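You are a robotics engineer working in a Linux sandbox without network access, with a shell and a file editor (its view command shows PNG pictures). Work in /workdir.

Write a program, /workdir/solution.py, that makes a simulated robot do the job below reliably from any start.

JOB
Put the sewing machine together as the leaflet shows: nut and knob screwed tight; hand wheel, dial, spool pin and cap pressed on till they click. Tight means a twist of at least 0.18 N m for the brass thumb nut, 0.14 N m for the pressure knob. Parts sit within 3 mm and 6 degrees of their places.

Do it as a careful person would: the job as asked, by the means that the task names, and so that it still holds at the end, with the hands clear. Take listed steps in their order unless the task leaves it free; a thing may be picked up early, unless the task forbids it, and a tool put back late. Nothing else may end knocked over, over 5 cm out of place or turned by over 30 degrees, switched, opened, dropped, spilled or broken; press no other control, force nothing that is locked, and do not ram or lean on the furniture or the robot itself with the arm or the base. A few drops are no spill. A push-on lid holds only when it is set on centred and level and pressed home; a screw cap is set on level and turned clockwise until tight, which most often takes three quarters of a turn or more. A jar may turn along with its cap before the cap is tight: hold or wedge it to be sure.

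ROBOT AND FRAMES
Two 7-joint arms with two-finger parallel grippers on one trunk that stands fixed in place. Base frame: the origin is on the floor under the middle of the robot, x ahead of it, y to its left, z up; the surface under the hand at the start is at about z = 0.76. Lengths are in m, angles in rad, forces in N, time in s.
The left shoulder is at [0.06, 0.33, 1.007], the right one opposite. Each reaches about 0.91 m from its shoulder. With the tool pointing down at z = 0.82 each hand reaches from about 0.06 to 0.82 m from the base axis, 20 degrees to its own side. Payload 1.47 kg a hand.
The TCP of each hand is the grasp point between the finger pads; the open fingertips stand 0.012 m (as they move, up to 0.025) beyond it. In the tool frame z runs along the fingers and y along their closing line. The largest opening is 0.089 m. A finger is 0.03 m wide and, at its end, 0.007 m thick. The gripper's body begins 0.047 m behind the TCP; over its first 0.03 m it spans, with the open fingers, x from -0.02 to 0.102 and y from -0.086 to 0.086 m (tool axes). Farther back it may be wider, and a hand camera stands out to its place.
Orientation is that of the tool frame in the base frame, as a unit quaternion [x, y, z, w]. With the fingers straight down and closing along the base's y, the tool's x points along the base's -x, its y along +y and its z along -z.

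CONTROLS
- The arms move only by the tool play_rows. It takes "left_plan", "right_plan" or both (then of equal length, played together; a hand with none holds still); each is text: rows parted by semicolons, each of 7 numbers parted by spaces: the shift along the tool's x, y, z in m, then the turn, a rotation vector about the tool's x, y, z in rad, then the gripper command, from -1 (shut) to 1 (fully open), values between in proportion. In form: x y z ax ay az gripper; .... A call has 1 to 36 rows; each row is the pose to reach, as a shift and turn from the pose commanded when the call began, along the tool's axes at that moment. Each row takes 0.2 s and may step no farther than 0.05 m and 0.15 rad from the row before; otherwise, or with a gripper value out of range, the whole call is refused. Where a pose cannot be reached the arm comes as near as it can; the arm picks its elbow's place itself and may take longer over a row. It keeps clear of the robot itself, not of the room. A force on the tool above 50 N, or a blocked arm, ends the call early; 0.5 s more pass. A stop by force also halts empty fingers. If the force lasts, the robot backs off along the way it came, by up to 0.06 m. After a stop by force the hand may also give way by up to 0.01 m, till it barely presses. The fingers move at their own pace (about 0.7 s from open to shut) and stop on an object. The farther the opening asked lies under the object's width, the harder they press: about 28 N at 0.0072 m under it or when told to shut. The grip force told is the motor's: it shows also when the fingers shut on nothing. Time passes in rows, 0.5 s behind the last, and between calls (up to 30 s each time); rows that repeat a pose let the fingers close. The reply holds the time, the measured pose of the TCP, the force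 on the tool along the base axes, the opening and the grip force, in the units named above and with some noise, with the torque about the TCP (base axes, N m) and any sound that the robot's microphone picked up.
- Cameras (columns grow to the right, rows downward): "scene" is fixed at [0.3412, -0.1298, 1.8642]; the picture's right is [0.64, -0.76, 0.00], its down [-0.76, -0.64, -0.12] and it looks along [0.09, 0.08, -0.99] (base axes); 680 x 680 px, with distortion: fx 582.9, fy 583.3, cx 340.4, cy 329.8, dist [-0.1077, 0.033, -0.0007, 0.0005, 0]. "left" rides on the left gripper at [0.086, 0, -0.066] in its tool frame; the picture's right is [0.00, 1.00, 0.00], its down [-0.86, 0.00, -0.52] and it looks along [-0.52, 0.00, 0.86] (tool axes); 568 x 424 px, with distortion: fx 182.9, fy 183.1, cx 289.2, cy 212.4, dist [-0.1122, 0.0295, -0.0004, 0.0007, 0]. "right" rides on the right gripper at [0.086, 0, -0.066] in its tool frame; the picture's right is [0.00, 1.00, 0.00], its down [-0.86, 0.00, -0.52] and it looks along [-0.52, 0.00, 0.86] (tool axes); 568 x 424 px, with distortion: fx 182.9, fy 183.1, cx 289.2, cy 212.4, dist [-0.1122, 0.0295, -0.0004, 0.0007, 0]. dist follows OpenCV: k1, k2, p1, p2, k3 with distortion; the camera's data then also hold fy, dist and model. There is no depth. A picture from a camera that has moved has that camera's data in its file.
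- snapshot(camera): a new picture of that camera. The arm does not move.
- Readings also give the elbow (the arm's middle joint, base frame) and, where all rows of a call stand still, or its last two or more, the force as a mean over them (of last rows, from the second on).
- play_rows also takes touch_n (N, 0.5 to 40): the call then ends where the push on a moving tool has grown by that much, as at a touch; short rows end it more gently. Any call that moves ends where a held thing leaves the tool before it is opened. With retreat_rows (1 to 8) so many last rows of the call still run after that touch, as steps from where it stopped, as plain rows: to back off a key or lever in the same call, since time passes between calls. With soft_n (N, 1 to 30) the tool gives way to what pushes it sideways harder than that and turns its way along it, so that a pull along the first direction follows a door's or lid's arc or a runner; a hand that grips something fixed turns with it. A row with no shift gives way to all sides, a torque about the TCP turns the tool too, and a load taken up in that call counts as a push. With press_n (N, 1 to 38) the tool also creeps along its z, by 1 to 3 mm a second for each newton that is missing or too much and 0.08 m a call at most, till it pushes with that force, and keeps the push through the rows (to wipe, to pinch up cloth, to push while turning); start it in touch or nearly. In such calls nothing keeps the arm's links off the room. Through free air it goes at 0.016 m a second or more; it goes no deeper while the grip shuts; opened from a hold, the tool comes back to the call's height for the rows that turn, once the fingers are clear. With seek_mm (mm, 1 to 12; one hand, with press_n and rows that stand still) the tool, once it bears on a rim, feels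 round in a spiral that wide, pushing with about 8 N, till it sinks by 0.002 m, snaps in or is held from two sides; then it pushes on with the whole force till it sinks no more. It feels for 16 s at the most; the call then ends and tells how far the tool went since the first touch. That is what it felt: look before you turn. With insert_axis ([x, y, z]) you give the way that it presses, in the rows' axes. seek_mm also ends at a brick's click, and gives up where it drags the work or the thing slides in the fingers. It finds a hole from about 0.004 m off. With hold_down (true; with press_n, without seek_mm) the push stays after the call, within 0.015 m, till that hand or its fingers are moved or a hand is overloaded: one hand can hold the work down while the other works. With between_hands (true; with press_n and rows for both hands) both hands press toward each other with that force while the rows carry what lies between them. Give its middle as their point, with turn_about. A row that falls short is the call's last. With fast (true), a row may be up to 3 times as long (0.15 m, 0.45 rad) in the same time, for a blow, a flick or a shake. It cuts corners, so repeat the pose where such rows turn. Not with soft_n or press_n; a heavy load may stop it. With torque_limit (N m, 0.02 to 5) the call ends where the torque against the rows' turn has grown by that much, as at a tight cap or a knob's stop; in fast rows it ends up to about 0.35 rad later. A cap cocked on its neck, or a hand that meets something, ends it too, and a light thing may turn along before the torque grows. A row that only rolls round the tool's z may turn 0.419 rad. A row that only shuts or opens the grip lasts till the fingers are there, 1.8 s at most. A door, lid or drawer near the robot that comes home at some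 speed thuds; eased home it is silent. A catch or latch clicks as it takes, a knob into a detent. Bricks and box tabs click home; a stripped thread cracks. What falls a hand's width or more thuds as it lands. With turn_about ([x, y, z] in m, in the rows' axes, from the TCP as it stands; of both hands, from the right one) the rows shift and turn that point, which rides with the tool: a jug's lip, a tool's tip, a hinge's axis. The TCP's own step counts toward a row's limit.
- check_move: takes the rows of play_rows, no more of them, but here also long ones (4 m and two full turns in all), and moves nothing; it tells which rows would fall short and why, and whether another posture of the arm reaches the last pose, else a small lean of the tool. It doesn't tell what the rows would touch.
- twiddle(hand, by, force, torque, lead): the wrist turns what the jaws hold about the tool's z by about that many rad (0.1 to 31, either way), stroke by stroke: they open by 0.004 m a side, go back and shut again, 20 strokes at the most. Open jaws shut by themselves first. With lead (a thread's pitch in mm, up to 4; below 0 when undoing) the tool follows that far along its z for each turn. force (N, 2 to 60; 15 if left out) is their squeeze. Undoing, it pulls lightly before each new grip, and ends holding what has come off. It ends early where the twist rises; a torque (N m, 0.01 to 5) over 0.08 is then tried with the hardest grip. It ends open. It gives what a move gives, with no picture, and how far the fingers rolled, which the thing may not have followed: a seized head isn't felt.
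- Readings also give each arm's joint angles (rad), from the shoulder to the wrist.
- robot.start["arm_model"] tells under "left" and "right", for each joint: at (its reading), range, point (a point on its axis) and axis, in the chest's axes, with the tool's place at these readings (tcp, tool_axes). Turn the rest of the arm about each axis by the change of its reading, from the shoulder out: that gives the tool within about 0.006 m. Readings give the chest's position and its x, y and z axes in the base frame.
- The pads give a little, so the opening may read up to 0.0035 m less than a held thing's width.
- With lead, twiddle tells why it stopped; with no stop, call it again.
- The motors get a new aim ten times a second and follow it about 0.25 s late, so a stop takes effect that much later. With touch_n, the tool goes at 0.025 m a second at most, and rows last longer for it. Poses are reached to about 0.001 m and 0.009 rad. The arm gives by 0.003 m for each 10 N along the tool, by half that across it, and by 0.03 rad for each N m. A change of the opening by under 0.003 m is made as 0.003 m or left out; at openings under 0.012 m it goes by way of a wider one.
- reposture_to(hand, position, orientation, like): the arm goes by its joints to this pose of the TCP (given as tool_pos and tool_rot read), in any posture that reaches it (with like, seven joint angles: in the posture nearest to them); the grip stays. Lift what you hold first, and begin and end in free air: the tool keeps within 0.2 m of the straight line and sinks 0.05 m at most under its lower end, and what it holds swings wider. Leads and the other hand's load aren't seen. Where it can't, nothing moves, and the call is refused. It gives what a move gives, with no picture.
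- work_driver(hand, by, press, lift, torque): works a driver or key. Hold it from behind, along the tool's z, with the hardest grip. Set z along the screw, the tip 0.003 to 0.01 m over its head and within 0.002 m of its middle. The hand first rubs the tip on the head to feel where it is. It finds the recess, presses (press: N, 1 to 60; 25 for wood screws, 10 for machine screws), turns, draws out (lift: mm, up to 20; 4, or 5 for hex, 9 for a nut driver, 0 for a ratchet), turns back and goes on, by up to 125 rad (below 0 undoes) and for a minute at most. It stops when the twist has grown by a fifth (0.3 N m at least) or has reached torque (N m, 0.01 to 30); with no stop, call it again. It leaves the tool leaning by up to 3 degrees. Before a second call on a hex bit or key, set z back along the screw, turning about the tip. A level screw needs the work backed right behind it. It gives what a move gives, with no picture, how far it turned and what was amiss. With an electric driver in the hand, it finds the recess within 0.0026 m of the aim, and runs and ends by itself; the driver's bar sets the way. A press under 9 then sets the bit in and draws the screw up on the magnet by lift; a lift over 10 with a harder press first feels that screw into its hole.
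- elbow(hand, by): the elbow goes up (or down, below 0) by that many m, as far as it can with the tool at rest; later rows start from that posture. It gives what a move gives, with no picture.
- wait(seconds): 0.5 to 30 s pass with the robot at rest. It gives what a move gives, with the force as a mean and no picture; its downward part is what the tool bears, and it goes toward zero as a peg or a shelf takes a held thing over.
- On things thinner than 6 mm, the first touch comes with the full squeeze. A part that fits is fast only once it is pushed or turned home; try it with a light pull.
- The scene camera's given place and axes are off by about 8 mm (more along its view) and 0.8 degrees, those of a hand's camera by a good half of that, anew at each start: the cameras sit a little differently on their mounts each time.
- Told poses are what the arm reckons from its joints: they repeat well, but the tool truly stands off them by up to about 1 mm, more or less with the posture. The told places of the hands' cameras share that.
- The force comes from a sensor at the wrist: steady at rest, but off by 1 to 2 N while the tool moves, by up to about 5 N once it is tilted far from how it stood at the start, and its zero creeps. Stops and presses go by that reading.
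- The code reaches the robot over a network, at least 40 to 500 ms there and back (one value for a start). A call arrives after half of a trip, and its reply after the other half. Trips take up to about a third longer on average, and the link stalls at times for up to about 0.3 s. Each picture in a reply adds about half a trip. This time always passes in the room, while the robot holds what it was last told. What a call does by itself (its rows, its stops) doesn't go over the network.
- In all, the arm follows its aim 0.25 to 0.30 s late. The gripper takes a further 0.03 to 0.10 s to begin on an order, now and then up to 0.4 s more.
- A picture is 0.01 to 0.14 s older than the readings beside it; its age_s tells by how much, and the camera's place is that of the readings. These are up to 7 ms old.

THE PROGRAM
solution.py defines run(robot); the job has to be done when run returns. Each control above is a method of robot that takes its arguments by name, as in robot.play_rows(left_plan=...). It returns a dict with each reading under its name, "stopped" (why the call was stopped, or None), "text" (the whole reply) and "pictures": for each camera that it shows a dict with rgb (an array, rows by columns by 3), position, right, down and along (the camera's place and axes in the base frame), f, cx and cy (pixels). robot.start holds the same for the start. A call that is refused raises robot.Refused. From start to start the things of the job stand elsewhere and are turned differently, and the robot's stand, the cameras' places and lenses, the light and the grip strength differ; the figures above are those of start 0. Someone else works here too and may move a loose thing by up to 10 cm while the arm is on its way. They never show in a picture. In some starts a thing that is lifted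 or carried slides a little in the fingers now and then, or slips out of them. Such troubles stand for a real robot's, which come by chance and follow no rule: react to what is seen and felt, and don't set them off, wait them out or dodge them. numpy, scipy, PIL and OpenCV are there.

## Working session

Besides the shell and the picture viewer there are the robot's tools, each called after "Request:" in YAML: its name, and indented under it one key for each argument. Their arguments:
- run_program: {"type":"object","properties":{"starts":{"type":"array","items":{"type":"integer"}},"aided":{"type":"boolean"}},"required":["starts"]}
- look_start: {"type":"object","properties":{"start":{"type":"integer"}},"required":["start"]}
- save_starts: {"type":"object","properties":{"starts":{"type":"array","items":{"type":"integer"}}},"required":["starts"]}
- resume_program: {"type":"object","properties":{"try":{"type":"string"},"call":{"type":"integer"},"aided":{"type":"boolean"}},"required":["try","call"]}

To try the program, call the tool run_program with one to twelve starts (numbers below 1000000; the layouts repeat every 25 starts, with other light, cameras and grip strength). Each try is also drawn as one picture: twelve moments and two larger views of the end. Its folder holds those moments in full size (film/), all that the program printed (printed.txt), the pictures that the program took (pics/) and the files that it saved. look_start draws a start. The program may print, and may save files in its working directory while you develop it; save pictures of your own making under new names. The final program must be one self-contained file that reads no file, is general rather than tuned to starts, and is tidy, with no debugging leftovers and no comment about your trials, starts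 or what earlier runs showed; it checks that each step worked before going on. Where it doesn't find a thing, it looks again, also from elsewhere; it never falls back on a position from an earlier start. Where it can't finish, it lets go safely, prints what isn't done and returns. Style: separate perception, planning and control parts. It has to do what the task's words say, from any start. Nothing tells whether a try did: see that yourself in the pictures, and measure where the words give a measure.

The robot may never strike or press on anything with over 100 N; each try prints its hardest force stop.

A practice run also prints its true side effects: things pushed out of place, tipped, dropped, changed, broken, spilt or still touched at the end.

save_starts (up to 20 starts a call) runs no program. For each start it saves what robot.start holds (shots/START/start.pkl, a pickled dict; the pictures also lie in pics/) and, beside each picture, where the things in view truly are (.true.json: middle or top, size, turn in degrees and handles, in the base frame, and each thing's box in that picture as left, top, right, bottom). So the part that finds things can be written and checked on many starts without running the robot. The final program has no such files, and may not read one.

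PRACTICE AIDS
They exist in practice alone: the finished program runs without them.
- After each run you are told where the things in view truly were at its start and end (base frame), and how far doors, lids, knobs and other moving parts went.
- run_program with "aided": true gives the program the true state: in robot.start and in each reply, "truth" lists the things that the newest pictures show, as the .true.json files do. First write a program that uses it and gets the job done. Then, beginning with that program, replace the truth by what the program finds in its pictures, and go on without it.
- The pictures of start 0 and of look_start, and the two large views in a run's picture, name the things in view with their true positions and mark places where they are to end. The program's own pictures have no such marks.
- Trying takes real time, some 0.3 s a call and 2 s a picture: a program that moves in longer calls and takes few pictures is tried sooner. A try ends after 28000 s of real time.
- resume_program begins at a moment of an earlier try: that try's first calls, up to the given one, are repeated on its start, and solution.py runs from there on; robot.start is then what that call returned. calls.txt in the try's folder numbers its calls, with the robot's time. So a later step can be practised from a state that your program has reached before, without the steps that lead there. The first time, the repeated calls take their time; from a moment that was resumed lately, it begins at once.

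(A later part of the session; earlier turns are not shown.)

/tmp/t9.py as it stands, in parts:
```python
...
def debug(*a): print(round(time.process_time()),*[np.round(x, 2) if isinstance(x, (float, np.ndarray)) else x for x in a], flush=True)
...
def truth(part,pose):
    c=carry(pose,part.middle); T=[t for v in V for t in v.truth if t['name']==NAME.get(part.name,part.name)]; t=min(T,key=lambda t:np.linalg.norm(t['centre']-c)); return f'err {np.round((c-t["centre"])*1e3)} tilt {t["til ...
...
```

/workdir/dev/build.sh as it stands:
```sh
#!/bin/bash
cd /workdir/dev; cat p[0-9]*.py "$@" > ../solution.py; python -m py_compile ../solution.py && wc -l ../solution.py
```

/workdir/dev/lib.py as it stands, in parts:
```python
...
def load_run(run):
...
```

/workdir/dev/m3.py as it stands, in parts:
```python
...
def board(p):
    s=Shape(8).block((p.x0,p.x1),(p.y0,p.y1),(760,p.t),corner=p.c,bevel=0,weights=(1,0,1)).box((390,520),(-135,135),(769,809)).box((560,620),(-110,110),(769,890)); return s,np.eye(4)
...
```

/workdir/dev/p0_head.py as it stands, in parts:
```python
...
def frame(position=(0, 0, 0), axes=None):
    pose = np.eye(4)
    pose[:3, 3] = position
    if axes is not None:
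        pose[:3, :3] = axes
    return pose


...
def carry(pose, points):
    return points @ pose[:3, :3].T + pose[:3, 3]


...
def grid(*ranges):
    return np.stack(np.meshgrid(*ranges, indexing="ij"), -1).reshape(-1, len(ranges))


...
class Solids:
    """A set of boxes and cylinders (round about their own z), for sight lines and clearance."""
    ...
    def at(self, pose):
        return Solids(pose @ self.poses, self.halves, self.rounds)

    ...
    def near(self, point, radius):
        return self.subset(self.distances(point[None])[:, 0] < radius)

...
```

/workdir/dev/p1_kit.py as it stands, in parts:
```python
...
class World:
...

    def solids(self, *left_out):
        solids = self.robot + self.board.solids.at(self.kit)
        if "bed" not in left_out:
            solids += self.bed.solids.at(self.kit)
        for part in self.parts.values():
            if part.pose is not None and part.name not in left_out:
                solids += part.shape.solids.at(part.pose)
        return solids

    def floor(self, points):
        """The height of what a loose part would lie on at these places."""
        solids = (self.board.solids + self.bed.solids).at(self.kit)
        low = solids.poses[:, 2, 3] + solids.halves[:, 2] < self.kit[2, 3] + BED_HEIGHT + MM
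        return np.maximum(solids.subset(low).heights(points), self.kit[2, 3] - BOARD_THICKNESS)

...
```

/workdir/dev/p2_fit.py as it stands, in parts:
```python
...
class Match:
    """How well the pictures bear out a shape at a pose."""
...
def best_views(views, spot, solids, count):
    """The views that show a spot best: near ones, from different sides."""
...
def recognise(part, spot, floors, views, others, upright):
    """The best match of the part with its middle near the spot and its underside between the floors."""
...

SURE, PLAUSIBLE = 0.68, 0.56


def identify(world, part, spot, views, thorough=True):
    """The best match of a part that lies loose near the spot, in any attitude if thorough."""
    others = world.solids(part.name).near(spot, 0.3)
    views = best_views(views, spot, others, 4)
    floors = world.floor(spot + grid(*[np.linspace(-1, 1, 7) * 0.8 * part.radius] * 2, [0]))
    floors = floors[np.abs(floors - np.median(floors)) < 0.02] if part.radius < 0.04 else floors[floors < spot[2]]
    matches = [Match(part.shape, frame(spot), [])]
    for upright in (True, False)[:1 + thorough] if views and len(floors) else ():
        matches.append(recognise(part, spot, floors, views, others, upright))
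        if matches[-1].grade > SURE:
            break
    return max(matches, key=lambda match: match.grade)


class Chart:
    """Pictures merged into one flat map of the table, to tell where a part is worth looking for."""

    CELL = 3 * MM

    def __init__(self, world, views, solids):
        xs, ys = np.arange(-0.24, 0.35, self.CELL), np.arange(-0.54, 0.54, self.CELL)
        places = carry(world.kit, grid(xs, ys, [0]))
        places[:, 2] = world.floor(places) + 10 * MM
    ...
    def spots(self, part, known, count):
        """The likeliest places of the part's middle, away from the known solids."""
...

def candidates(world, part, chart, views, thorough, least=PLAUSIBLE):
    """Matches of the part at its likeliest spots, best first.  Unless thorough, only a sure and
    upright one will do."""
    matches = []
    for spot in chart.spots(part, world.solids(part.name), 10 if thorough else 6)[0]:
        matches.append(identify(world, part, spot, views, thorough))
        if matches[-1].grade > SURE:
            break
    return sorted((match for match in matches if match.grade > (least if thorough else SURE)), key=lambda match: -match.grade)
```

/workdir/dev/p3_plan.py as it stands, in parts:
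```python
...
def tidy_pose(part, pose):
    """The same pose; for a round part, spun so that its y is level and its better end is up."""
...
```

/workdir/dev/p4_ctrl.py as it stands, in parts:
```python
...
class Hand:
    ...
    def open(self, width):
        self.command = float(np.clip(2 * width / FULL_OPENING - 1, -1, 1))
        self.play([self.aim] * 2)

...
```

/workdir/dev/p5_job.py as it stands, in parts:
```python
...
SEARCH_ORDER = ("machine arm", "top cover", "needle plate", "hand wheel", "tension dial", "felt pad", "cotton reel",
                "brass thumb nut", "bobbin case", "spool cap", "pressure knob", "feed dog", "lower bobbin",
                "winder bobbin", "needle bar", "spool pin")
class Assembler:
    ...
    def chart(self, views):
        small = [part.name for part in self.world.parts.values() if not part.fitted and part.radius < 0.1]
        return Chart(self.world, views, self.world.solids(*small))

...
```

```bash
cd /workdir; cat dev/p4_ctrl.py dev/p5_job.py
```

```text
# =============================================================================
# 4. Control
# =============================================================================

class Trouble(Exception):
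    """A step did not go as planned."""


class Hand:
    """One arm with its gripper and camera.  `pose` is where the tool is, `aim` where it was
    last sent; `load` is the part that it holds and `grip` that part's pose in the tool frame."""

    def __init__(self, robot, side):
        self.robot, self.side = robot, side
        self.kinematics = Kinematics(robot.start, side)
        self.camera = Camera()
        self.load = self.grip = None
        self.command = 1.0
        self.offset = np.zeros(3)
        self._read(robot.start)
        self.first_view = self._view(robot.start, 1.0)
        self.aim = self.pose

    @property
    def pose(self):
        return self.camera.base @ self.told

    def _read(self, reply):
        side = self.side
        self.told = frame(reply[side + "_tool_pos"] + self.offset,
                          Rotation.from_quat(reply[side + "_tool_rot"]).as_matrix())
        self.joints = np.array(reply[side + "_joint angles"])
        self.width = max(reply[side + "_grip_width"], 0.0)
        self.force = np.array(reply.get(side + "_mean force", reply[side + "_force"]))
        self.reply = reply
        return reply

    def _view(self, reply, trust):
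        """A picture also tells the tool's pose, more finely than the readings do."""
        view = View(reply["pictures"][self.side], self.camera, gripper_solids(round(self.width / MM)))
        told = view.told @ inverse(LENS)
        self.offset = self.offset + trust * (told[:3, 3] - self.told[:3, 3])
        self.told = told
        return view

    def look(self):
        return self._view(self.robot.snapshot(camera=self.side), 0.2)

    def reachable(self, solids):
        """Those of the solids that the forearm has to mind: all but the arm's own foot."""
        return solids.subset(solids.distances(self.kinematics.shoulder[None])[:, 0] > 0)

    def can_reach(self, poses, solids):
        joints, strain = self.kinematics.solve(np.array(poses))
        return np.isfinite(strain).all() and self.kinematics.forearm_room(joints, self.reachable(solids)) > 0

    def play(self, poses, **options):
        """Runs through the poses, a row each.  Tells whether the call was stopped on the way."""
        poses = list(poses)
        while poses:
            rows = [difference(inverse(self.aim) @ pose, np.eye(4)) for pose in poses[:36]]
            rows = rows[:next((i for i, row in enumerate(rows) if np.linalg.norm(row[3:]) > 1.9), 36)]
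            plan = ";".join(" ".join(f"{value:.5f}" for value in (*row, self.command)) for row in rows)
            reply = self._read(self.robot.play_rows(**{self.side + "_plan": plan}, **options))
            self.aim, poses = poses[len(rows) - 1], poses[len(rows):]
            lag = difference(self.aim, self.pose)
            astray = np.linalg.norm(lag[:3]) > 2.5 * MM or np.linalg.norm(lag[3:]) > 1.5 * DEG
            if reply["stopped"] or astray or options.keys() & {"press_n", "soft_n"}:
                self.aim = self.pose
                if reply["stopped"] or poses:
                    return True
        return False

    def follow(self, legs, pace=1.0):
        """Moves along the legs of a route, gently at the ends of each."""
        rows, last = [], self.aim
        for leg in legs:
            dense = [pose for a, b in zip([last] + leg, leg) for pose in line_between(a, b, 0.003)]
            steps = np.array([difference(b, a) for a, b in zip([last] + dense, dense)])
            times = np.cumsum(np.maximum(np.linalg.norm(steps[:, :3], axis=1) / 0.04,
                                         np.linalg.norm(steps[:, 3:], axis=1) / 0.108)) / pace
            ease = [mark for mark in (0.3,) if mark < times[-1] / 2]
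            count = math.ceil(times[-1] - sum(ease))
            marks = np.r_[ease, np.linspace(sum(ease), times[-1], count + 1)[1:]]
            marks = np.r_[marks[:-1], [times[-1] - 0.12] * int(times[-1] > 0.5), times[-1]]
            rows += [dense[i] for i in np.minimum(np.searchsorted(times, marks), len(dense) - 1)]
            last = leg[-1]
        stopped = self.play(rows + [last])
        if stopped or np.linalg.norm(self.pose[:3, 3] - last[:3, 3]) > 4 * MM:
            raise Trouble(f"the {self.side} hand did not get where it was sent")
        if len(rows) > 1:
            self.aim = between(self.aim, self.pose, 0.8 if len(rows) > 6 else 0.4)

    def go(self, goal, solids):
        legs = plan_route(self, goal, solids)
        if legs is None:
            raise Trouble(f"the {self.side} hand has no clear way")
        self.follow(legs, 1.0 if self.load is None else 0.7)
        self.raise_elbow()

    def raise_elbow(self):
        """The elbow sags as the tool is turned; this brings it back up."""
        natural = self.kinematics.solve(self.pose[None])[0][0]
        best, now = self.kinematics.forward(np.array([natural, self.joints]))[1][:, 3]
        if np.linalg.norm(best - now) > 0.1 and best[2] > now[2] + 0.01:
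            self._read(self.robot.elbow(hand=self.side, by=float(best[2] - now[2])))
            debug("elbow", best[2] - now[2], self.joints, mmdeg(difference(self.pose, self.aim)), self.reply["stopped"], self.reply["t"])
            self.aim = self.pose

    def move(self, goal, pace=0.5):
        """A short, straight move in free air."""
        self.follow([[goal]], pace)

    def feel(self, goal, touch=3.0, step=4 * MM, **options):
        """Moves straight toward the goal till something is touched.  Tells whether it was."""
        return self.play(line_between(self.aim, goal, step), touch_n=touch, **options)

    def open(self, width):
        self.command = float(np.clip(2 * width / FULL_OPENING - 1, -1, 1))
        self.play([self.aim] * 2)

    def shut(self):
        self.command = -1.0
        self.play([self.aim] * 3)

    def press(self, axis, force, **options):
        """Pushes against the axis with that force."""
        return self.play([self.aim] * 12, press_n=force, insert_axis=(-axis @ self.aim[:3, :3]).round(4).tolist(), **options)

    def twiddle(self, by, torque):
        reply = self._read(self.robot.twiddle(hand=self.side, by=by, force=15, torque=torque, lead=1.5))
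        self.aim = self.pose
        return reply

    def heard(self):
        return str(self.reply.get("sound", "")) + (" click" if "click" in self.reply["text"] else "")


# =============================================================================
# 5. The job
# =============================================================================

SURVEY_SPOTS = ((-0.15, 0.08), (-0.15, 0.33), (0.13, 0.36), (0.15, 0.14))
SEARCH_ORDER = ("machine arm", "top cover", "needle plate", "hand wheel", "tension dial", "felt pad", "cotton reel",
                "brass thumb nut", "bobbin case", "spool cap", "pressure knob", "feed dog", "lower bobbin",
                "winder bobbin", "needle bar", "spool pin")


class Assembler:
    """Carries out the leaflet."""

    def __init__(self, robot):
        self.robot = robot
        self.world = World()
        self.hands = [Hand(robot, side) for side in HANDS]
        self.active = None
        feet = Shape()
        for hand in self.hands:
            feet.cylinder((*hand.kinematics.shoulder[:2] / MM, 0), 80, (600, 1080))
        self.feet = self.world.robot = feet.solids

    def headroom(self):
        """The world's solids, and the space in which unseen things may stand."""
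        unseen = Shape().box((-300, 340), (-520, 520), (0, 38))
        unseen.box((340, 800), (-900, 900), (0, 300))
        for side in (-1, 1):
            unseen.box((-250, 800), sorted((560 * side, 900 * side)), (0, 300))
        return self.world.solids() + unseen.solids.at(self.world.kit)

    def park(self, hand):
        shoulder = hand.kinematics.shoulder
        rest = frame(shoulder + [0.27, 0.25 * shoulder[1], 0.13], pointing_down(-np.sign(shoulder[1]) * math.pi / 2))
        self.world.robot = self.feet
        hand.go(rest, self.world.solids())
        self.world.robot = self.feet + Shape().box((-60, 120), (-90, 90), (-330, 30)).solids.at(rest)

    def use(self, hand):
        """Gets the other hand out of this one's way."""
        if hand is not self.active:
            self.park(next(other for other in self.hands if other is not hand))
            self.active = hand

    def look_at(self, hand, target, distances, earlier=(), yaws=None, ignoring=()):
        """A picture of the target from the best place that the hand can get to."""
        self.use(hand)
        solids = self.headroom()
        eyes = [view.eye for view in earlier]
        for _, tool in zip(range(4), viewpoints(hand, target, solids, distances, eyes, yaws, self.world.solids(*ignoring))):
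            try:
                hand.go(tool, solids if room(solids, hand.aim, hand.width) > 0.005 else self.world.solids())
                return hand.look()
            except Trouble as trouble:
                debug("look", trouble)
        return None

    def nearest_hand(self, point):
        return min(self.hands, key=lambda hand: np.linalg.norm(hand.kinematics.shoulder - point)
                   - 0.05 * (hand is self.active))

    # --- getting to know the place ---

    def find_bed(self):
        world, arm = self.world, self.world.parts["machine arm"]
        scene = View(self.robot.start["pictures"]["scene"], Camera())
        world.kit, _ = find_kit(world, [scene] + [hand.first_view for hand in self.hands])
        arm.pose = world.kit @ arm.rack

    def calibrate(self, hand, leading):
        """Learns how the hand's camera sits from pictures of the bed taken all round, and the
        bed's height from a light touch."""
        world, camera = self.world, hand.camera
        well = np.array([-0.008, 0.06, BED_HEIGHT])
        views = [self.look_at(hand, carry(world.kit, well), (0.24, 0.3))]
        if leading:
            shifts = grid(*[np.arange(-36, 37, 3) * MM] * 2, [0])
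            turned = [world.kit @ frame(axes=turn(Z * angle * DEG)) for angle in np.arange(-7.5, 8, 1.5)]
            scores = np.array([sweep(world.bed, pose, shifts, views) for pose in turned])
            best = np.unravel_index(scores.argmax(), scores.shape)
            world.kit = fit_pose(world.bed, shifted(turned[best[0]], shifts[best[1]]), views, slack((3, 3, 0.1), (0.02, 0.02, 2)))
            self.assume_racked()
        outward = carry(world.kit, well) - hand.kinematics.shoulder
        side = np.sign(np.cross(outward, hand.pose[:3, 0])[2])
        for yaw in math.atan2(-outward[1], -outward[0]) + side * np.array([130, 65, 0, -65, -130]) * DEG:
            view = self.look_at(hand, carry(world.kit, well), (0.15, 0.18, 0.22), views[1:], yaw + np.array([0, -15, 15]) * DEG)
            views += [view] if view else []
        others = world.solids("bed")
        bed = fit_mount(world.bed, world.kit, views, well, others)
        debug("cal0", hand.side, bed[:3, 3] / MM, mmdeg(difference(camera.mount, np.eye(4))))
        bed = shifted(bed, Z * self.touch_bed(hand, bed))
        bed = fit_pose(world.bed, bed, views, slack((5, 5, 0.02), (0.02, 0.02, 2)), others, (2, 1.2, 0.8, 0.7), camera=camera)
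        if leading:
            world.kit = bed
            self.assume_racked()
        else:
            camera.base = frame(world.kit[:3, 3] - bed[:3, 3])
            hand.aim = camera.base @ hand.aim
        camera.white = measure_white(world, views)
        match = Match(world.bed, world.kit, views, others)
        debug("cal1", hand.side, mmdeg(difference(bed, np.eye(4))), mmdeg(difference(camera.mount, np.eye(4))), match.edges, match.paint, camera.white)
        return views

    def assume_racked(self):
        for part in self.world.parts.values():
            if part.rack is not None:
                part.pose = self.world.kit @ part.rack

    def touch_bed(self, hand, bed):
        """How far the bed's top lies above its place in that pose, by the fingertips."""
        spot = carry(bed, np.array([-0.02, 0.01, BED_HEIGHT + finger_reach(0)]))
        solids = self.world.solids()
        tools = np.array([frame(spot + Z * 0.015, pointing_down(yaw)) for yaw in np.arange(16) * 22.5 * DEG])
        joints, strain = hand.kinematics.solve(tools)
        cost = strain + 0.4 * np.abs(joints - hand.joints).max(1) + [100 * (room(solids, tool, 0) < 0.012) for tool in tools]
        above = tools[cost.argmin()]
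        hand.open(0.001)
        hand.go(above, solids)
        if not hand.feel(shifted(above, -Z * 0.025), 2.0, 2 * MM):
            raise Trouble("the bed was not felt")
        height = hand.pose[2, 3] - spot[2]
        hand.move(shifted(above, Z * 0.04), 1.0)
        hand.open(FULL_OPENING)
        return height

    def survey(self, hand):
        """Pictures of all the table on this hand's side."""
        side = np.sign(hand.kinematics.shoulder[1])
        spots = [carry(self.world.kit, np.array([x, y * side, 0.02])) for x, y in SURVEY_SPOTS]
        views = [self.look_at(hand, spot, (0.22, 0.26, 0.3), ignoring=self.world.parts) for spot in spots]
        return [view for view in views if view]

    def chart(self, views):
        small = [part.name for part in self.world.parts.values() if not part.fitted and part.radius < 0.1]
        return Chart(self.world, views, self.world.solids(*small))

    def take_stock(self, views):
        """Finds every part in the pictures, the easily told ones first."""
        world, chart = self.world, self.chart(views)
        for part in world.parts.values():
            if part.rack is not None:
                others = world.solids(part.name)
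                match = follow_part(part, part.pose, best_views(views, carry(part.pose, part.middle), others, 4), others)
                debug("rack", part.name, match.grade, match.length, mmdeg(difference(match.pose, part.pose)))
                part.pose = match.pose if match.grade > PLAUSIBLE else None
        for thorough in (False, True):
            for part in (world.parts[name] for name in SEARCH_ORDER):
                if part.pose is None:
                    matches = candidates(world, part, chart, views, thorough)
                    part.pose = matches[0].pose if matches else None
                    debug("stock", part.name, thorough, np.array([m.grade for m in matches]), part.pose is not None and truth(part, part.pose))

    # --- finding a part ---

    def close_ups(self, part, pose, views, count):
        """Adds near pictures of the part, from other sides."""
        middle = carry(pose, part.middle)
        distances = max(0.125, 1.9 * part.radius) * np.array([1, 1.2, 1.45, 1.75])
        hand = self.nearest_hand(middle)
        for _ in range(count):
            view = self.look_at(hand, middle + Z * 0.008, distances, views, ignoring=[part.name])
            views = views + [view] if view else views
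        return views

    def examine(self, part):
        """Looks closely at where the part is thought to be.  Tells whether it is there."""
        world, pose = self.world, part.pose
        others = world.solids(part.name).near(pose[:3, 3], 0.4)
        views = self.close_ups(part, pose, [], 2)
        match = levelled(part, follow_part(part, pose, views, others), views, others)
        if match.grade < SURE + 0.04 or 0.2 < abs(match.pose[2, 2]) < 0.9999 and part.radius < 0.04:
            views = self.close_ups(part, pose, views, 1)
            match = levelled(part, follow_part(part, pose, views, others), views, others)
        if match.grade < SURE + 0.04:
            match = max(match, identify(world, part, carry(pose, part.middle), views), key=lambda m: m.evidence)
        debug("examine", part.name, len(views), match.grade, match.edges, match.paint, match.length, truth(part, match.pose))
        part.pose, part.views = (match.pose, views) if match.grade > PLAUSIBLE else (None, [])
        return part.pose is not None

    def locate(self, part):
        """Makes sure where the part is; searches the table if it is not where it was last seen."""
        last = part.pose
        if last is not None and self.examine(part):
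            return
        first = self.active if last is None else self.nearest_hand(last[:3, 3])
        views = []
        for hand in sorted(self.hands, key=lambda hand: hand is not first):
            views += self.survey(hand)
            for match in candidates(self.world, part, self.chart(views), views, True, 0.45)[:3]:
                part.pose = match.pose
                if self.examine(part):
                    return
        raise Trouble("it was not found")

    # --- carrying a part ---

    def take(self, part, transfer):
        world, hand = self.world, transfer.hand
        self.use(hand)
        others = world.solids(part.name).near(part.pose[:3, 3], 0.4)
        hand.open(transfer.take_opening)
        tool = transfer.start @ transfer.hold
        hand.go(shifted(tool, way_out(tool) * 0.035), world.solids())
        view = hand.look()
        match = settle(part, transfer.start, [view], others, slack((2, 2, 0.1), (0.1, 0.1, 0.1 if part.round else 1)))
        debug("hover", match.grade, match.length, mmdeg(difference(match.pose, transfer.start)), truth(part, match.pose))
        if match.grade < 0.45 and match.length > 40:
            raise Trouble("it has moved")
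        tool = match.pose @ transfer.hold
        hand.move(shifted(tool, way_out(tool) * 0.025))
        if hand.feel(tool, 4.0, 3 * MM) and np.linalg.norm(hand.pose[:3, 3] - tool[:3, 3]) > 2 * MM:
            raise Trouble("the fingers met something on the way")
        hand.play([tool] * 2)
        debug("at grasp", mmdeg(difference(hand.pose, tool)), hand.force)
        hand.shut()
        debug("shut", hand.width / MM, transfer.width / MM, hand.force, mmdeg(difference(hand.pose, tool)))
        if not -5 * MM < hand.width - transfer.width < 2.5 * MM:
            raise Trouble("the fingers did not close on it")
        pose = match.pose
        off = carry(inverse(hand.pose), pose @ transfer.hold[:, 3] @ np.eye(4, 3))[1]
        pose = shifted(pose, -off * hand.pose[:3, 1])
        match = settle(part, pose, [hand.look()], others, slack((0.7, 0.7, 0.1), 1.0))
        debug("gripped", match.grade, match.length, mmdeg(difference(match.pose, pose)), truth(part, match.pose))
        hand.load, hand.grip, hand.held_width, part.pose = part, inverse(hand.pose) @ match.pose, hand.width, None
        self.last_seen = match.pose
        hand.move(shifted(hand.aim, transfer.lift), 0.4)
        self.check_load(hand)

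    def check_load(self, hand):
        """Looks at how the part now sits in the fingers."""
        part, view = hand.load, hand.look()
        pose = hand.pose @ hand.grip
        if hand.width < hand.held_width - 3 * MM:
            hand.load, part.pose = None, self.last_seen
            raise Trouble("it slipped out of the fingers")
        others = self.world.solids().near(pose[:3, 3], 0.3)
        stray = slack((0.3, 0.3, 3), 1e3) + slack((1e3, 0.3, 1e3), (0.7, 4, 0.7), hand.pose[:3, :3])
        match = settle(part, pose, [view], others, stray)
        debug("load", hand.width / MM, match.grade, match.length, mmdeg(difference(inverse(hand.pose) @ match.pose, hand.grip)), truth(part, match.pose))
        hand.grip = inverse(hand.pose) @ match.pose
        return view

    def let_go(self, hand, opening, out=None):
        """Opens the fingers and draws them off what they held."""
        if hand.load:
            hand.load.pose, hand.load = hand.pose @ hand.grip, None
        hand.open(opening)
        hand.move(shifted(hand.aim, (way_out(hand.aim) if out is None else out) * 0.03), 0.4)

    def put_down(self, part, transfer):
        """Sets the part down on the board, to take it again in a better way."""
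        hand = transfer.hand
        hand.go(shifted(transfer.end, Z * 0.025) @ inverse(hand.grip), self.world.solids())
        self.check_load(hand)
        tool = transfer.end @ inverse(hand.grip)
        hand.move(shifted(tool, Z * 0.008))
        hand.feel(shifted(tool, -Z * 0.006), 2.5, 1.5 * MM)
        self.let_go(hand, transfer.leave_opening)

    def seat(self, part, transfer):
        """Carries the part to its place, and feels it home."""
        world, hand = self.world, transfer.hand
        home, axis = transfer.end, world.goal(part)[:3, 2]
        hand.go(shifted(home, axis * (part.depth + 0.012)) @ inverse(hand.grip), world.solids())
        view = self.check_load(hand)
        carrier, shape = world.pose(part.carrier), world.bed if part.carrier == "bed" else world.parts[part.carrier].shape
        others = world.solids(part.carrier) + part.shape.solids.at(hand.pose @ hand.grip)
        seen = fit_pose(shape, carrier, [view], slack((1, 1, 0.1), (0.02, 0.02, 0.1)), others, (2.0, 1.2, 0.7))
        m = Match(shape, seen, [view], others)
        debug("carrier", m.grade, m.length, mmdeg(difference(seen @ inverse(carrier) @ home, home)))
        home = seen @ inverse(carrier) @ home @ inverse(hand.grip)
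        hand.move(shifted(home, axis * (part.depth + 0.004)), 0.3)
        debug("above", mmdeg(difference(hand.pose, shifted(home, axis * (part.depth + 0.004)))), hand.force)

        def left():
            return (hand.pose[:3, 3] - home[:3, 3]) @ axis

        for attempt in range(4):
            before = left()
            touched = hand.feel(shifted(hand.aim, -axis * (left() + 4 * MM)), 4.0, 2 * MM)
            debug("felt", touched, left() / MM, mmdeg(difference(hand.pose, home)), hand.force)
            if left() < 1.5 * MM or part.clicks or part.twist:
                break
            if before - left() < MM:
                hand.press(axis, 8, seek_mm=4)
                debug("seek", left() / MM, mmdeg(difference(hand.pose, home)), hand.force)
        if part.clicks:
            for force in (10, 18, 26, 34):
                hand.press(axis, force)
                debug("press", force, left() / MM, mmdeg(difference(hand.pose, home)), hand.force, hand.heard())
                if "click" in hand.heard():
                    break
            hand.play([hand.pose] * 2)
        if part.twist:
            for _ in range(3):
                reply = hand.twiddle(12, part.twist * 1.3)
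                debug("twiddle", left() / MM, mmdeg(difference(hand.pose, home)), reply["stopped"])
                if reply["stopped"]:
                    break
        self.let_go(hand, transfer.leave_opening)

    def plan(self, part):
        """The next transfer of the part, and whether it ends in its seat."""
        world = self.world
        hands = [(hand, 1.0 * (hand is not self.active) + 0.5 * (hand is not self.nearest_hand(part.pose[:3, 3]))) for hand in self.hands]
        direct = plan_transfer(part, source_station(world, part), seat_station(world, part), hands, part.twist > 0)
        tilt = angle_between(tidy_pose(part, part.pose)[:3, 2], world.goal(part)[:3, 2])
        if direct and tilt < 60 * DEG and (direct.cost < 10 or tilt < 5 * DEG):
            return direct, True
        spot = free_spot(world, part, [self.nearest_hand(part.pose[:3, 3])] if tilt > 5 * DEG else self.hands)
        rest = plan_transfer(part, source_station(world, part), rest_station(world, part, spot), hands)
        if not (rest or direct):
            raise Trouble("there is no way to hold it")
        return (rest, False) if rest else (direct, True)

    def misplacement(self, part):
        """How far the part is from its seat, as a share of what is allowed."""
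        poses = same_poses(part, part.pose)
        goal = self.world.goal(part)
        gaps = np.array([difference(pose, goal) for pose in poses])
        tilts = [angle_between(pose[:3, 2], goal[:3, 2]) for pose in poses] if part.round else np.linalg.norm(gaps[:, 3:], axis=1)
        shift = np.linalg.norm(carry(part.pose, part.middle) - carry(goal, part.middle))
        debug("misplacement", part.name, (carry(part.pose, part.middle) - carry(goal, part.middle)) / MM, min(tilts) / DEG)
        return max(shift / (3 * MM), min(tilts) / (6 * DEG))

    def install(self, part):
        for attempt in range(3):
            try:
                self.locate(part)
                if self.misplacement(part) < 0.85:
                    part.fitted = True
                    return
                transfer, final = self.plan(part)
                debug("plan", transfer.hand.side, final, transfer.cost, transfer.hold[:3, 3] / MM, turn_vector(transfer.hold[:3, :3] @ DOWN) / DEG)
                self.take(part, transfer)
                (self.seat if final else self.put_down)(part, transfer)
            except Trouble as trouble:
                debug("TROUBLE", part.name, trouble)
                raise

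    def prepare(self):
        self.find_bed()
        views = []
        for hand in self.hands[::-1]:
            views += self.calibrate(hand, not views) + self.survey(hand)
        self.take_stock(views)
```

```bash
cd /workdir; cat dev/q_dev.py dev/lib.py dev/fake.py; cat /tmp/t9.py
```

```text
# ---- dev harness ----
import pickle, time, sys, types, os, json, traceback
class _G: robot=None; n=0; truth=[]; t=0; views=[]; tag=''
def debug(*a):
    print(f'[{_G.n} t{_G.t:.0f} c{time.process_time():.0f}]',*[np.round(x, 2) if isinstance(x, (float, np.ndarray)) else x for x in a], flush=True)
def mmdeg(d): return np.round(np.r_[d[:3]*1e3,d[3:]/DEG],1)
_NAME={'cotton reel':'pink cotton reel','lower bobbin':'pink bobbin','winder bobbin':'pink bobbin'}
def truth(part,pose):
    c=carry(pose,part.middle); T=[t for t in _G.truth or [] if t['name']==_NAME.get(part.name,part.name)]
    mine=f'at {np.round(c*1e3,1)} tilt {angle_between(pose[:3,2],Z)/DEG:.1f}'
    if not T: return mine
    t=min(T,key=lambda t:np.linalg.norm(t['centre']-c)); return mine+f' ERR {np.round((c-t["centre"])*1e3,1)} true tilt {t["tilt"]}'
class Proxy:
    def __getattr__(s,name):
        if name.startswith('__'): raise AttributeError(name)
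        f=getattr(_G.robot,name)
        if name in('start','Refused'): return f
        def call(**k):
            r=f(**k); _G.n+=1; _G.t=r.get('t',_G.t)
            if name=='snapshot':
                tr=r.get('truth'); _G.truth=tr if isinstance(tr,list) else []
            with open('trace.txt','a') as o:
                o.write(f'#{_G.n} {name} '+str({a:(b if not a.endswith('plan') else f"{b.count(';')+1} rows .. "+b.split(';')[-1]) for a,b in k.items()})+'\n'+('' if name=='snapshot' else r['text'])+'\n')
            return r
        return call
_view=Hand._view
def _v(self,reply,trust):
    v=_view(self,reply,trust); v.n=_G.n; v.truth=_G.truth; v.side=self.side; v.load=self.load and self.load.name; v.grip=self.grip; _G.views.append(v); return v
Hand._view=_v
class _U(pickle.Unpickler):
    def find_class(s,m,n): return globals()[n] if n in globals() and m in(__name__,'solution','__main__','builtins') and n not in('object','list','dict','set') else super().find_class(m,n)
def run(robot):
    np.set_printoptions(precision=2,suppress=True,linewidth=200)
    if __name__ not in sys.modules or not hasattr(sys.modules[__name__],'Assembler'): sys.modules[__name__]=types.SimpleNamespace(**globals())
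    _G.robot=robot; cfg=json.load(open('/workdir/dev/cfg.json'))
    def save(tag): pickle.dump((a,_G.n),open(f'state_{_G.n}.pkl','wb')); debug('== checkpoint',tag)
    try:
        if 'arm_model' not in robot.start or robot.start.get('t',0)>1:
            a,_G.n=_U(open('/workdir/runs/'+cfg['state'],'rb')).load()
            for new in kit_parts():
                old=a.world.parts[new.name]; new.pose,new.fitted=old.pose,old.fitted; a.world.parts[new.name]=new
            a.world.board,a.world.bed=board_shape(),bed_shape()
        else:
            a=Assembler(Proxy()); a.prepare(); save('prepared')
        for part in a.world.parts.values():
            if not part.fitted:
                debug('=====',part.name); a.install(part); part.views=[]; save(part.name)
            if part.name==cfg.get('until'): break
    except Exception: traceback.print_exc(file=sys.stdout)
    finally:
        pickle.dump((a,_G.views),open('views.pkl','wb')); print('\n'.join('.'*200 for i in range(12)))
import sys,pickle,glob,json,time; sys.path.insert(0,'/workdir/dev')
for _f in sorted(glob.glob('/workdir/dev/p[0-9]*.py')): exec(compile(open(_f).read(),_f,'exec'))
from vw import sheet
np.set_printoptions(precision=2,suppress=True,linewidth=170)
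def overlay(view,items,c,half,n=360,gain=1.3,others=Solids()):
    c=np.array(c); u=view.project(np.array([c]))[0]; r=half/np.linalg.norm(c-view.eye)*view.focal[0]/max(.6,unit(c-view.eye)@view.pose[:3,2]); s=n/(2*r)
    M=np.array([[s,0,n/2-s*u[0]],[0,s,n/2-s*u[1]]]); im=np.clip(cv2.warpAffine(view.rgb,M,(n,n),flags=cv2.INTER_CUBIC)*gain,0,255).astype(np.uint8)
    for shape,pose in items:
        t=Trace(shape,pose,view,others,2)
        if len(t.index)<1: continue
        g,sup=t.misses(t.pixels,.7)
        for p,q in zip(t.pixels,sup):
            cv2.circle(im,tuple(np.round((M@np.r_[p,1])*8).astype(int)),7,(0,255,0) if q>.4 else (255,0,0),-1,cv2.LINE_AA,3)
    return im
def mmdeg(d): return np.round(np.r_[d[:3]*1e3,d[3:]/DEG],2)
RUNS=['008_start14','009_start26','009_start27','010_start43','010_start44','010_start45','010_start47']
def load_run(run):
    d=pickle.load(open(f'/workdir/runs/{run}/log.pkl','rb')); w=World(); w.kit=d['kit']; cams={}
    for s in HANDS: cams[s]=Camera(); vars(cams[s]).update(d['cams'][s])
    for p in w.parts.values():
        if p.rack is not None: p.pose=w.kit@p.rack
    vs=[]
    for e in d['log']:
        v=View(e['picture'],cams[e['side']],gripper_solids(round(e['width']/MM))); v.tag=e['tag']; v.truth=e['truth']; v.side=e['side']; vs.append(v)
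    return w,vs,d
"""kinematic stand-in for the robot (planning tests only)"""
class Fake:
    class Refused(Exception): pass
    def __init__(s,n):
        s.start=pickle.load(open(f'/workdir/shots/{n}/start.pkl','rb')); s.last=dict(s.start); s.K={h:Kinematics(s.start,h) for h in HANDS}
        s.T={h:frame(s.start[h+'_tool_pos'],Rotation.from_quat(s.start[h+'_tool_rot']).as_matrix()) for h in HANDS}; s.t=0; s.calls=0
        s.things=json.load(open(f'/workdir/shots/{n}/pics/000_scene.true.json'))['things']
        for c in HANDS:
            for t in json.load(open(f'/workdir/shots/{n}/pics/000_{c}.true.json'))['things']:
                if not any(t['centre']==u['centre'] for u in s.things): s.things.append(t)
        T=[t for t in s.things if t['name']=='machine arm'][0]['centre']; s.kit=frame([T[0]-.133,T[1]+.001,.769])
    def play_rows(s,**k):
        h=[h for h in HANDS if h+'_plan' in k][0]; R=np.array([[float(x) for x in r.split()] for r in k[h+'_plan'].split(';')])
        assert 1<=len(R)<=36
        D=np.diff(np.r_[np.zeros((1,7)),R],axis=0); assert np.linalg.norm(D[:,:3],axis=1).max()<=.05,D; assert np.linalg.norm(D[:,3:6],axis=1).max()<=.15,np.linalg.norm(D[:,3:6],axis=1)
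        s.T[h]=s.T[h]@frame(R[-1,:3],turn(R[-1,3:6])); s.t+=.2*len(R)+.5; s.calls+=1
        q,st=s.K[h].solve(s.T[h][None])
        s.last.update({h+'_tool_pos':s.T[h][:3,3].tolist(),h+'_tool_rot':Rotation.from_matrix(s.T[h][:3,:3]).as_quat(),h+'_joint angles':q[0],h+'_grip_width':(R[-1,6]+1)*.0445,'stopped':'touch' if 'touch_n' in k else None,'t':s.t})
        return dict(s.last)
    def snapshot(s,camera):
        p=dict(s.start['pictures'][camera])
        if camera in HANDS: C=s.T[camera]@LENS; p.update(position=C[:3,3],right=C[:3,0],down=C[:3,1],along=C[:3,2])
        return {'pictures':{camera:p}}
exec(open('/workdir/dev/lib.py').read())
def debug(*a): print(round(time.process_time()),*[np.round(x, 2) if isinstance(x, (float, np.ndarray)) else x for x in a], flush=True)
NAME={'cotton reel':'pink cotton reel','lower bobbin':'pink bobbin','winder bobbin':'pink bobbin'}
def truth(part,pose):
    c=carry(pose,part.middle); T=[t for v in V for t in v.truth if t['name']==NAME.get(part.name,part.name)]; t=min(T,key=lambda t:np.linalg.norm(t['centre']-c)); return f'err {np.round((c-t["centre"])*1e3)} tilt {t["tilt"]} {angle_between(pose[:3,2],Z)/DEG:.0f}'
for run in sys.argv[1:]:
    run=[r for r in RUNS if r.endswith(run)][0]; print(run)
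    w,vs,d=load_run(run); a=Assembler(type('R',(),dict(start=d['start']))); w.robot=a.feet; a.world=w; V=[v for v in vs if v.tag in('cal','survey')]
    a.take_stock(V)
```

```bash
cd /workdir/dev; cat > /tmp/t10.py <<'EOF'
exec(open('/workdir/dev/lib.py').read())
w,vs,d=load_run('008_start14'); V=[v for v in vs if v.tag in('cal','survey')]
for n in ('top cover','needle plate'): w.parts[n].pose=None
small = [part.name for part in w.parts.values() if part.radius < 0.1]
ch=Chart(w,V,w.solids(*small))
p=w.parts['top cover']
print(p.radius)
T=[t for v in V for t in v.truth if t['name']=='top cover'][0]; print(T, w.kit[:3,3])
sp,sc=ch.spots(p,w.solids(p.name),6); print(sp*1e3,sc)
sp,sc=ch.spots(p,Solids(),6); print(sp*1e3,sc)
for s in sp[:2]:
    floors = w.floor(s + grid(*[np.linspace(-1, 1, 7) * 0.8 * p.radius] * 2, [0])); print(np.unique(floors.round(4)))
    t=time.time(); m=identify(w,p,s,V,False); print(m.grade,carry(m.pose,p.middle)*1e3,time.time()-t)
EOF
OMP_NUM_THREADS=1 python /tmp/t10.py
```

```text
0.08513297996559722
{'name': 'top cover', 'centre': [0.434, 0.048, 0.79], 'size': [0.164, 0.038, 0.027], 'yaw': -78.0, 'tilt': 5, 'foot_top_z': [0.769, 0.812]} [0.55 0.1  0.77]
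[[ 430.31 -258.67  769.33]
 [ 364.95  -30.49  769.33]
 [ 375.01  347.49  769.33]
 [ 622.17 -310.21  769.33]
 [ 532.32 -255.96  769.33]
 [ 428.43  140.34  786.33]] [0.44 0.33 0.3  0.29 0.29 0.28]
[[ 431.17   47.33  778.33]
 [ 430.31 -258.67  769.33]
 [ 364.95  -30.49  769.33]
 [ 375.01  347.49  769.33]
 [ 622.17 -310.21  769.33]
 [ 532.32 -255.96  769.33]] [0.78 0.44 0.33 0.3  0.29 0.29]
[0.76 0.77 0.77 0.81]
0.833146301212504 [433.18  46.66 789.66] 3.8623275756835938
[0.76 0.77 0.77]
0.4540055662033786 [ 429.11 -254.61  775.78] 2.8901255130767822
```

```bash
cd /workdir/dev; python - <<'EOF'
s=open('p2_fit.py').read()
a=s.index('def identify('); b=s.index('class Chart:')
s=s[:a]+'''def identify(world, part, spot, views, kinds=(True, False)):
    """The best match of a part that lies loose near the spot, upright (True) or not (False)."""
    others = world.solids(part.name).near(spot, 0.3)
    views = best_views(views, spot, others, 4)
    floors = world.floor(spot + grid(*[np.linspace(-1, 1, 7) * 0.8 * part.radius] * 2, [0]))
    floors = floors[np.abs(floors - np.median(floors)) < 0.02] if part.radius < 0.04 else floors[floors < spot[2]]
    matches = [Match(part.shape, frame(spot), [])]
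    for upright in kinds if views and len(floors) else ():
        matches.append(recognise(part, spot, floors, views, others, upright))
        if matches[-1].grade > SURE:
            break
    return max(matches, key=lambda match: match.grade)


'''+s[b:]
a=s.index('def candidates(')
s=s[:a]+'''def candidates(world, part, chart, views, kinds, count, least):
    """Matches of the part at so many of its likeliest spots, best first."""
    matches = []
    for spot in chart.spots(part, world.part_solids(part.name), count)[0]:
        matches.append(identify(world, part, spot, views, kinds))
        if matches[-1].grade > LIKELY:
            break
    return sorted((match for match in matches if match.grade > least), key=lambda match: -match.grade)
'''
s=s.replace("SURE, PLAUSIBLE = 0.68, 0.56","SURE, LIKELY, PLAUSIBLE = 0.68, 0.62, 0.56")
open('p2_fit.py','w').write(s)
s=open('p1_kit.py').read()
a=s.index('    def solids(self, *left_out)'); b=s.index('    def floor(self')
s=s[:a]+'''    def part_solids(self, *left_out):
        return sum((part.shape.solids.at(part.pose) for part in self.parts.values()
                    if part.pose is not None and part.name not in left_out), Solids())

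    def solids(self, *left_out):
        fixed = self.board.solids if "bed" in left_out else self.board.solids + self.bed.solids
        return self.robot + fixed.at(self.kit) + self.part_solids(*left_out)

'''+s[b:]
open('p1_kit.py','w').write(s)
s=open('p5_job.py').read()
a=s.index('        for thorough in (False, True):'); b=s.index('    # --- finding a part')
s=s[:a]+'''        for kinds, count, least in (([True], 5, LIKELY), ([True, False], 4, 0.52)):
            for part in (world.parts[name] for name in SEARCH_ORDER):
                if part.pose is None:
                    matches = candidates(world, part, chart, views, kinds, count, least)
                    part.pose = matches[0].pose if matches else None
                    debug("stock", part.name, kinds, np.array([m.grade for m in matches]), part.pose is not None and truth(part, part.pose))

'''+s[b:]
s=s.replace("candidates(self.world, part, self.chart(views), views, True, 0.45)[:3]","candidates(self.world, part, self.chart(views), views, [True, False], 6, 0.45)[:3]")
s=s.replace("part.pose = match.pose if match.grade > PLAUSIBLE else None\n","part.pose = tidy_pose(part, match.pose) if match.grade > PLAUSIBLE else None\n")
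open('p5_job.py','w').write(s)
EOF
(OMP_NUM_THREADS=1 timeout 500 python /tmp/t9.py 14 26 43 > /tmp/o1.txt 2>&1 &
OMP_NUM_THREADS=1 timeout 500 python /tmp/t9.py 27 44 45 47 > /tmp/o2.txt 2>&1; wait); grep -v rack /tmp/o1.txt /tmp/o2.txt | cut -d: -f2-
```

```text
008_start14
9 stock top cover [True] [0.83] err [-1. -1. -0.] tilt 5 5
13 stock needle plate [True] [0.82] err [ 0. -2. -1.] tilt 7 7
16 stock cotton reel [True] [] False
16 stock brass thumb nut [True] [0.7] err [-0. -2. -1.] tilt 0 0
17 stock bobbin case [True] [0.7] err [ 1. -2. -1.] tilt 1 0
17 stock spool cap [True] [0.76] err [-1. -2. -2.] tilt 29 27
18 stock pressure knob [True] [0.63] err [-1. -2. -1.] tilt 0 0
27 stock feed dog [True] [] False
28 stock lower bobbin [True] [] False
30 stock winder bobbin [True] [] False
32 stock cotton reel [True, False] [0.68] err [-1. -2. -1.] tilt 90 92
103 stock feed dog [True, False] [] False
109 stock lower bobbin [True, False] [0.7] err [-2. -1. -2.] tilt 38 38
119 stock winder bobbin [True, False] [] False
009_start26
128 stock needle plate [True] [0.76] err [-1. -1.  0.] tilt 6 5
128 stock cotton reel [True] [0.72] err [-2. -2.  0.] tilt 0 4
128 stock brass thumb nut [True] [0.75] err [-2. -1. -0.] tilt 0 0
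129 stock bobbin case [True] [0.8] err [-0. -0. -0.] tilt 0 0
130 stock spool cap [True] [0.74] err [-1. -1. -1.] tilt 0 0
131 stock pressure knob [True] [] False
134 stock feed dog [True] [0.72] err [-1. -1. -1.] tilt 0 0
135 stock lower bobbin [True] [0.76] err [-1. -0. -1.] tilt 0 0
136 stock winder bobbin [True] [] False
139 stock pressure knob [True, False] [0.65] err [-1. -2. -2.] tilt 23 23
146 stock winder bobbin [True, False] [0.57] err [-1. -1. -1.] tilt 90 88
010_start43
157 stock top cover [True] [0.64] err [ 4. -1. -5.] tilt 18 0
158 stock cotton reel [True] [0.75] err [ 1. -0. -1.] tilt 0 0
158 stock brass thumb nut [True] [0.7] err [ 1. -0. -1.] tilt 0 0
160 stock bobbin case [True] [] False
160 stock spool cap [True] [0.75] err [ 1. -1. -2.] tilt 0 0
161 stock pressure knob [True] [0.66] err [ 1.  0. -0.] tilt 0 0
170 stock feed dog [True] [] False
171 stock lower bobbin [True] [0.75] err [ 0.  0. -0.] tilt 0 0
173 stock winder bobbin [True] [] False
177 stock bobbin case [True, False] [0.7] err [ 1. -0. -1.] tilt 39 39
234 stock feed dog [True, False] [0.62] err [1. 0. 0.] tilt 24 24
249 stock winder bobbin [True, False] [0.61] err [ 1.  0. -1.] tilt 90 87
009_start27
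10 stock top cover [True] [0.92] err [-1. -0. -0.] tilt 17 17
10 stock cotton reel [True] [0.74] err [ 1. -3. -1.] tilt 0 8
12 stock brass thumb nut [True] [] False
12 stock bobbin case [True] [0.81] err [-1. -0.  0.] tilt 0 0
13 stock spool cap [True] [0.78] err [-1. -1. -0.] tilt 0 0
13 stock pressure knob [True] [0.71] err [-1. -0. -0.] tilt 0 0
18 stock feed dog [True] [0.66] err [-1.  1. -0.] tilt 0 0
18 stock lower bobbin [True] [0.8] err [-1.  1. -0.] tilt 0 0
19 stock winder bobbin [True] [0.8] err [-1. -0. -0.] tilt 0 0
24 stock brass thumb nut [True, False] [0.68] err [-1.  0.  0.] tilt 51 51
010_start44
30 stock cotton reel [True] [0.65] err [-3.  1.  0.] tilt 0 0
31 stock brass thumb nut [True] [0.71] err [-2.  1. -0.] tilt 0 0
31 stock bobbin case [True] [0.63] err [-2.  1. -0.] tilt 0 0
33 stock spool cap [True] [] False
35 stock pressure knob [True] [] False
43 stock feed dog [True] [] False
43 stock lower bobbin [True] [0.77] err [-2.  1. -1.] tilt 0 0
45 stock winder bobbin [True] [0.75] err [-1.  1. -1.] tilt 0 0
51 stock spool cap [True, False] [0.79] err [-1.  1. -0.] tilt 39 38
54 stock pressure knob [True, False] [0.67] err [-1.  1. -1.] tilt 90 88
93 stock feed dog [True, False] [0.65] err [-2.  2. -0.] tilt 24 23
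010_start45
100 stock cotton reel [True] [] False
101 stock brass thumb nut [True] [0.73] err [-1.  1. -1.] tilt 16 14
101 stock bobbin case [True] [0.72] err [ 0.  1. -0.] tilt 0 0
102 stock spool cap [True] [0.8] err [-0.  1. -1.] tilt 0 0
102 stock pressure knob [True] [0.63] err [-0.  1. -1.] tilt 0 0
113 stock feed dog [True] [] False
113 stock lower bobbin [True] [0.77] err [ 0.  1. -1.] tilt 0 0
114 stock winder bobbin [True] [0.7] err [-0.  1. -1.] tilt 0 0
116 stock cotton reel [True, False] [0.71] err [-0.  1.  1.] tilt 90 91
201 stock feed dog [True, False] [0.62] err [-0.  1. -1.] tilt 0 0
010_start47
211 stock top cover [True] [0.85] err [-1.  0. -0.] tilt 16 15
212 stock cotton reel [True] [] False
213 stock brass thumb nut [True] [0.69] err [-0.  0.  0.] tilt 0 0
213 stock bobbin case [True] [0.72] err [-0.  1. -0.] tilt 0 0
213 stock spool cap [True] [0.76] err [-0.  0. -0.] tilt 0 0
214 stock pressure knob [True] [0.64] err [-1.  0. -1.] tilt 0 0
223 stock feed dog [True] [] False
223 stock lower bobbin [True] [0.82] err [-0.  1. -0.] tilt 0 2
225 stock winder bobbin [True] [] False
227 stock cotton reel [True, False] [0.75] err [-0.  0. -0.] tilt 90 89
321 stock feed dog [True, False] [0.59] err [-0.  0. -1.] tilt 0 0
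331 stock winder bobbin [True, False] [] False
```

```bash
cd /workdir/dev; echo '{"until":"machine arm"}' > cfg.json; ./build.sh q_dev.py
```

```text
2105 ../solution.py
```

Request:
run_program:
  starts: [3]
  aided: true

```text
start 3: the program ran to its end; ended at 234 s after 98 calls; force stops 0; side effects: none; picture: runs/011_start3/film.png
truly, at the start (base frame, m): feed dog middle [0.451, 0.24, 0.777], turned -90.0 degrees; bobbin case middle [0.474, 0.191, 0.773], turned -100.0 degrees; pink bobbin middle [0.383, 0.172, 0.775], turned 97.0 degrees; pink bobbin middle [0.608, 0.401, 0.766], turned 104.0 degrees; needle plate middle [0.555, 0.195, 0.785], turned -90.0 degrees; machine arm middle [0.588, -0.001, 0.834], turned -90.0 degrees; top cover middle [0.33, 0.002, 0.79], turned -90.0 degrees; needle bar middle [0.565, 0.28, 0.836], turned -90.0 degrees; felt pad middle [0.33, -0.2, 0.779], turned -90.0 degrees; pink cotton reel middle [0.522, -0.285, 0.789], turned 57.0 degrees; brass thumb nut middle [0.267, 0.002, 0.767], turned -101.0 degrees; pressure knob middle [0.514, 0.292, 0.777], turned 150.0 degrees; hand wheel middle [0.566, -0.218, 0.805], turned -180.0 degrees; tension dial middle [0.325, 0.2, 0.783], turned -90.0 degrees; spool pin middle [0.565, -0.285, 0.805], turned -90.0 degrees; spool cap middle [0.26, -0.156, 0.766], turned -101.0 degrees
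truly, at the end (base frame, m): feed dog middle [0.461, 0.241, 0.777], turned -93.0 degrees; bobbin case middle [0.429, 0.085, 0.791], turned -71.0 degrees; pink bobbin middle [0.383, 0.172, 0.775], turned 97.0 degrees; pink bobbin middle [0.608, 0.401, 0.766], turned 104.0 degrees; needle plate middle [0.555, 0.195, 0.785], turned -90.0 degrees; machine arm middle [0.588, -0.001, 0.834], turned -90.0 degrees; top cover middle [0.33, 0.002, 0.79], turned -90.0 degrees; needle bar middle [0.565, 0.28, 0.836], turned -90.0 degrees; felt pad middle [0.33, -0.2, 0.779], turned -90.0 degrees; pink cotton reel middle [0.522, -0.285, 0.789], turned 57.0 degrees; brass thumb nut middle [0.267, 0.002, 0.767], turned -101.0 degrees; pressure knob middle [0.514, 0.292, 0.777], turned 150.0 degrees; hand wheel middle [0.566, -0.218, 0.805], turned -180.0 degrees; tension dial middle [0.325, 0.2, 0.783], turned -90.0 degrees; spool pin middle [0.565, -0.285, 0.805], turned -90.0 degrees; spool cap middle [0.26, -0.156, 0.766], turned -101.0 degrees
get where it was sent")
<run_path>.Trouble: the left hand did not get where it was sent
........................................................................................................................................................................................................
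........................................................................................................................................................................................................
........................................................................................................................................................................................................
........................................................................................................................................................................................................
........................................................................................................................................................................................................
........................................................................................................................................................................................................
........................................................................................................................................................................................................
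........................................................................................................................................................................................................
........................................................................................................................................................................................................
........................................................................................................................................................................................................
........................................................................................................................................................................................................
........................................................................................................................................................................................................
```

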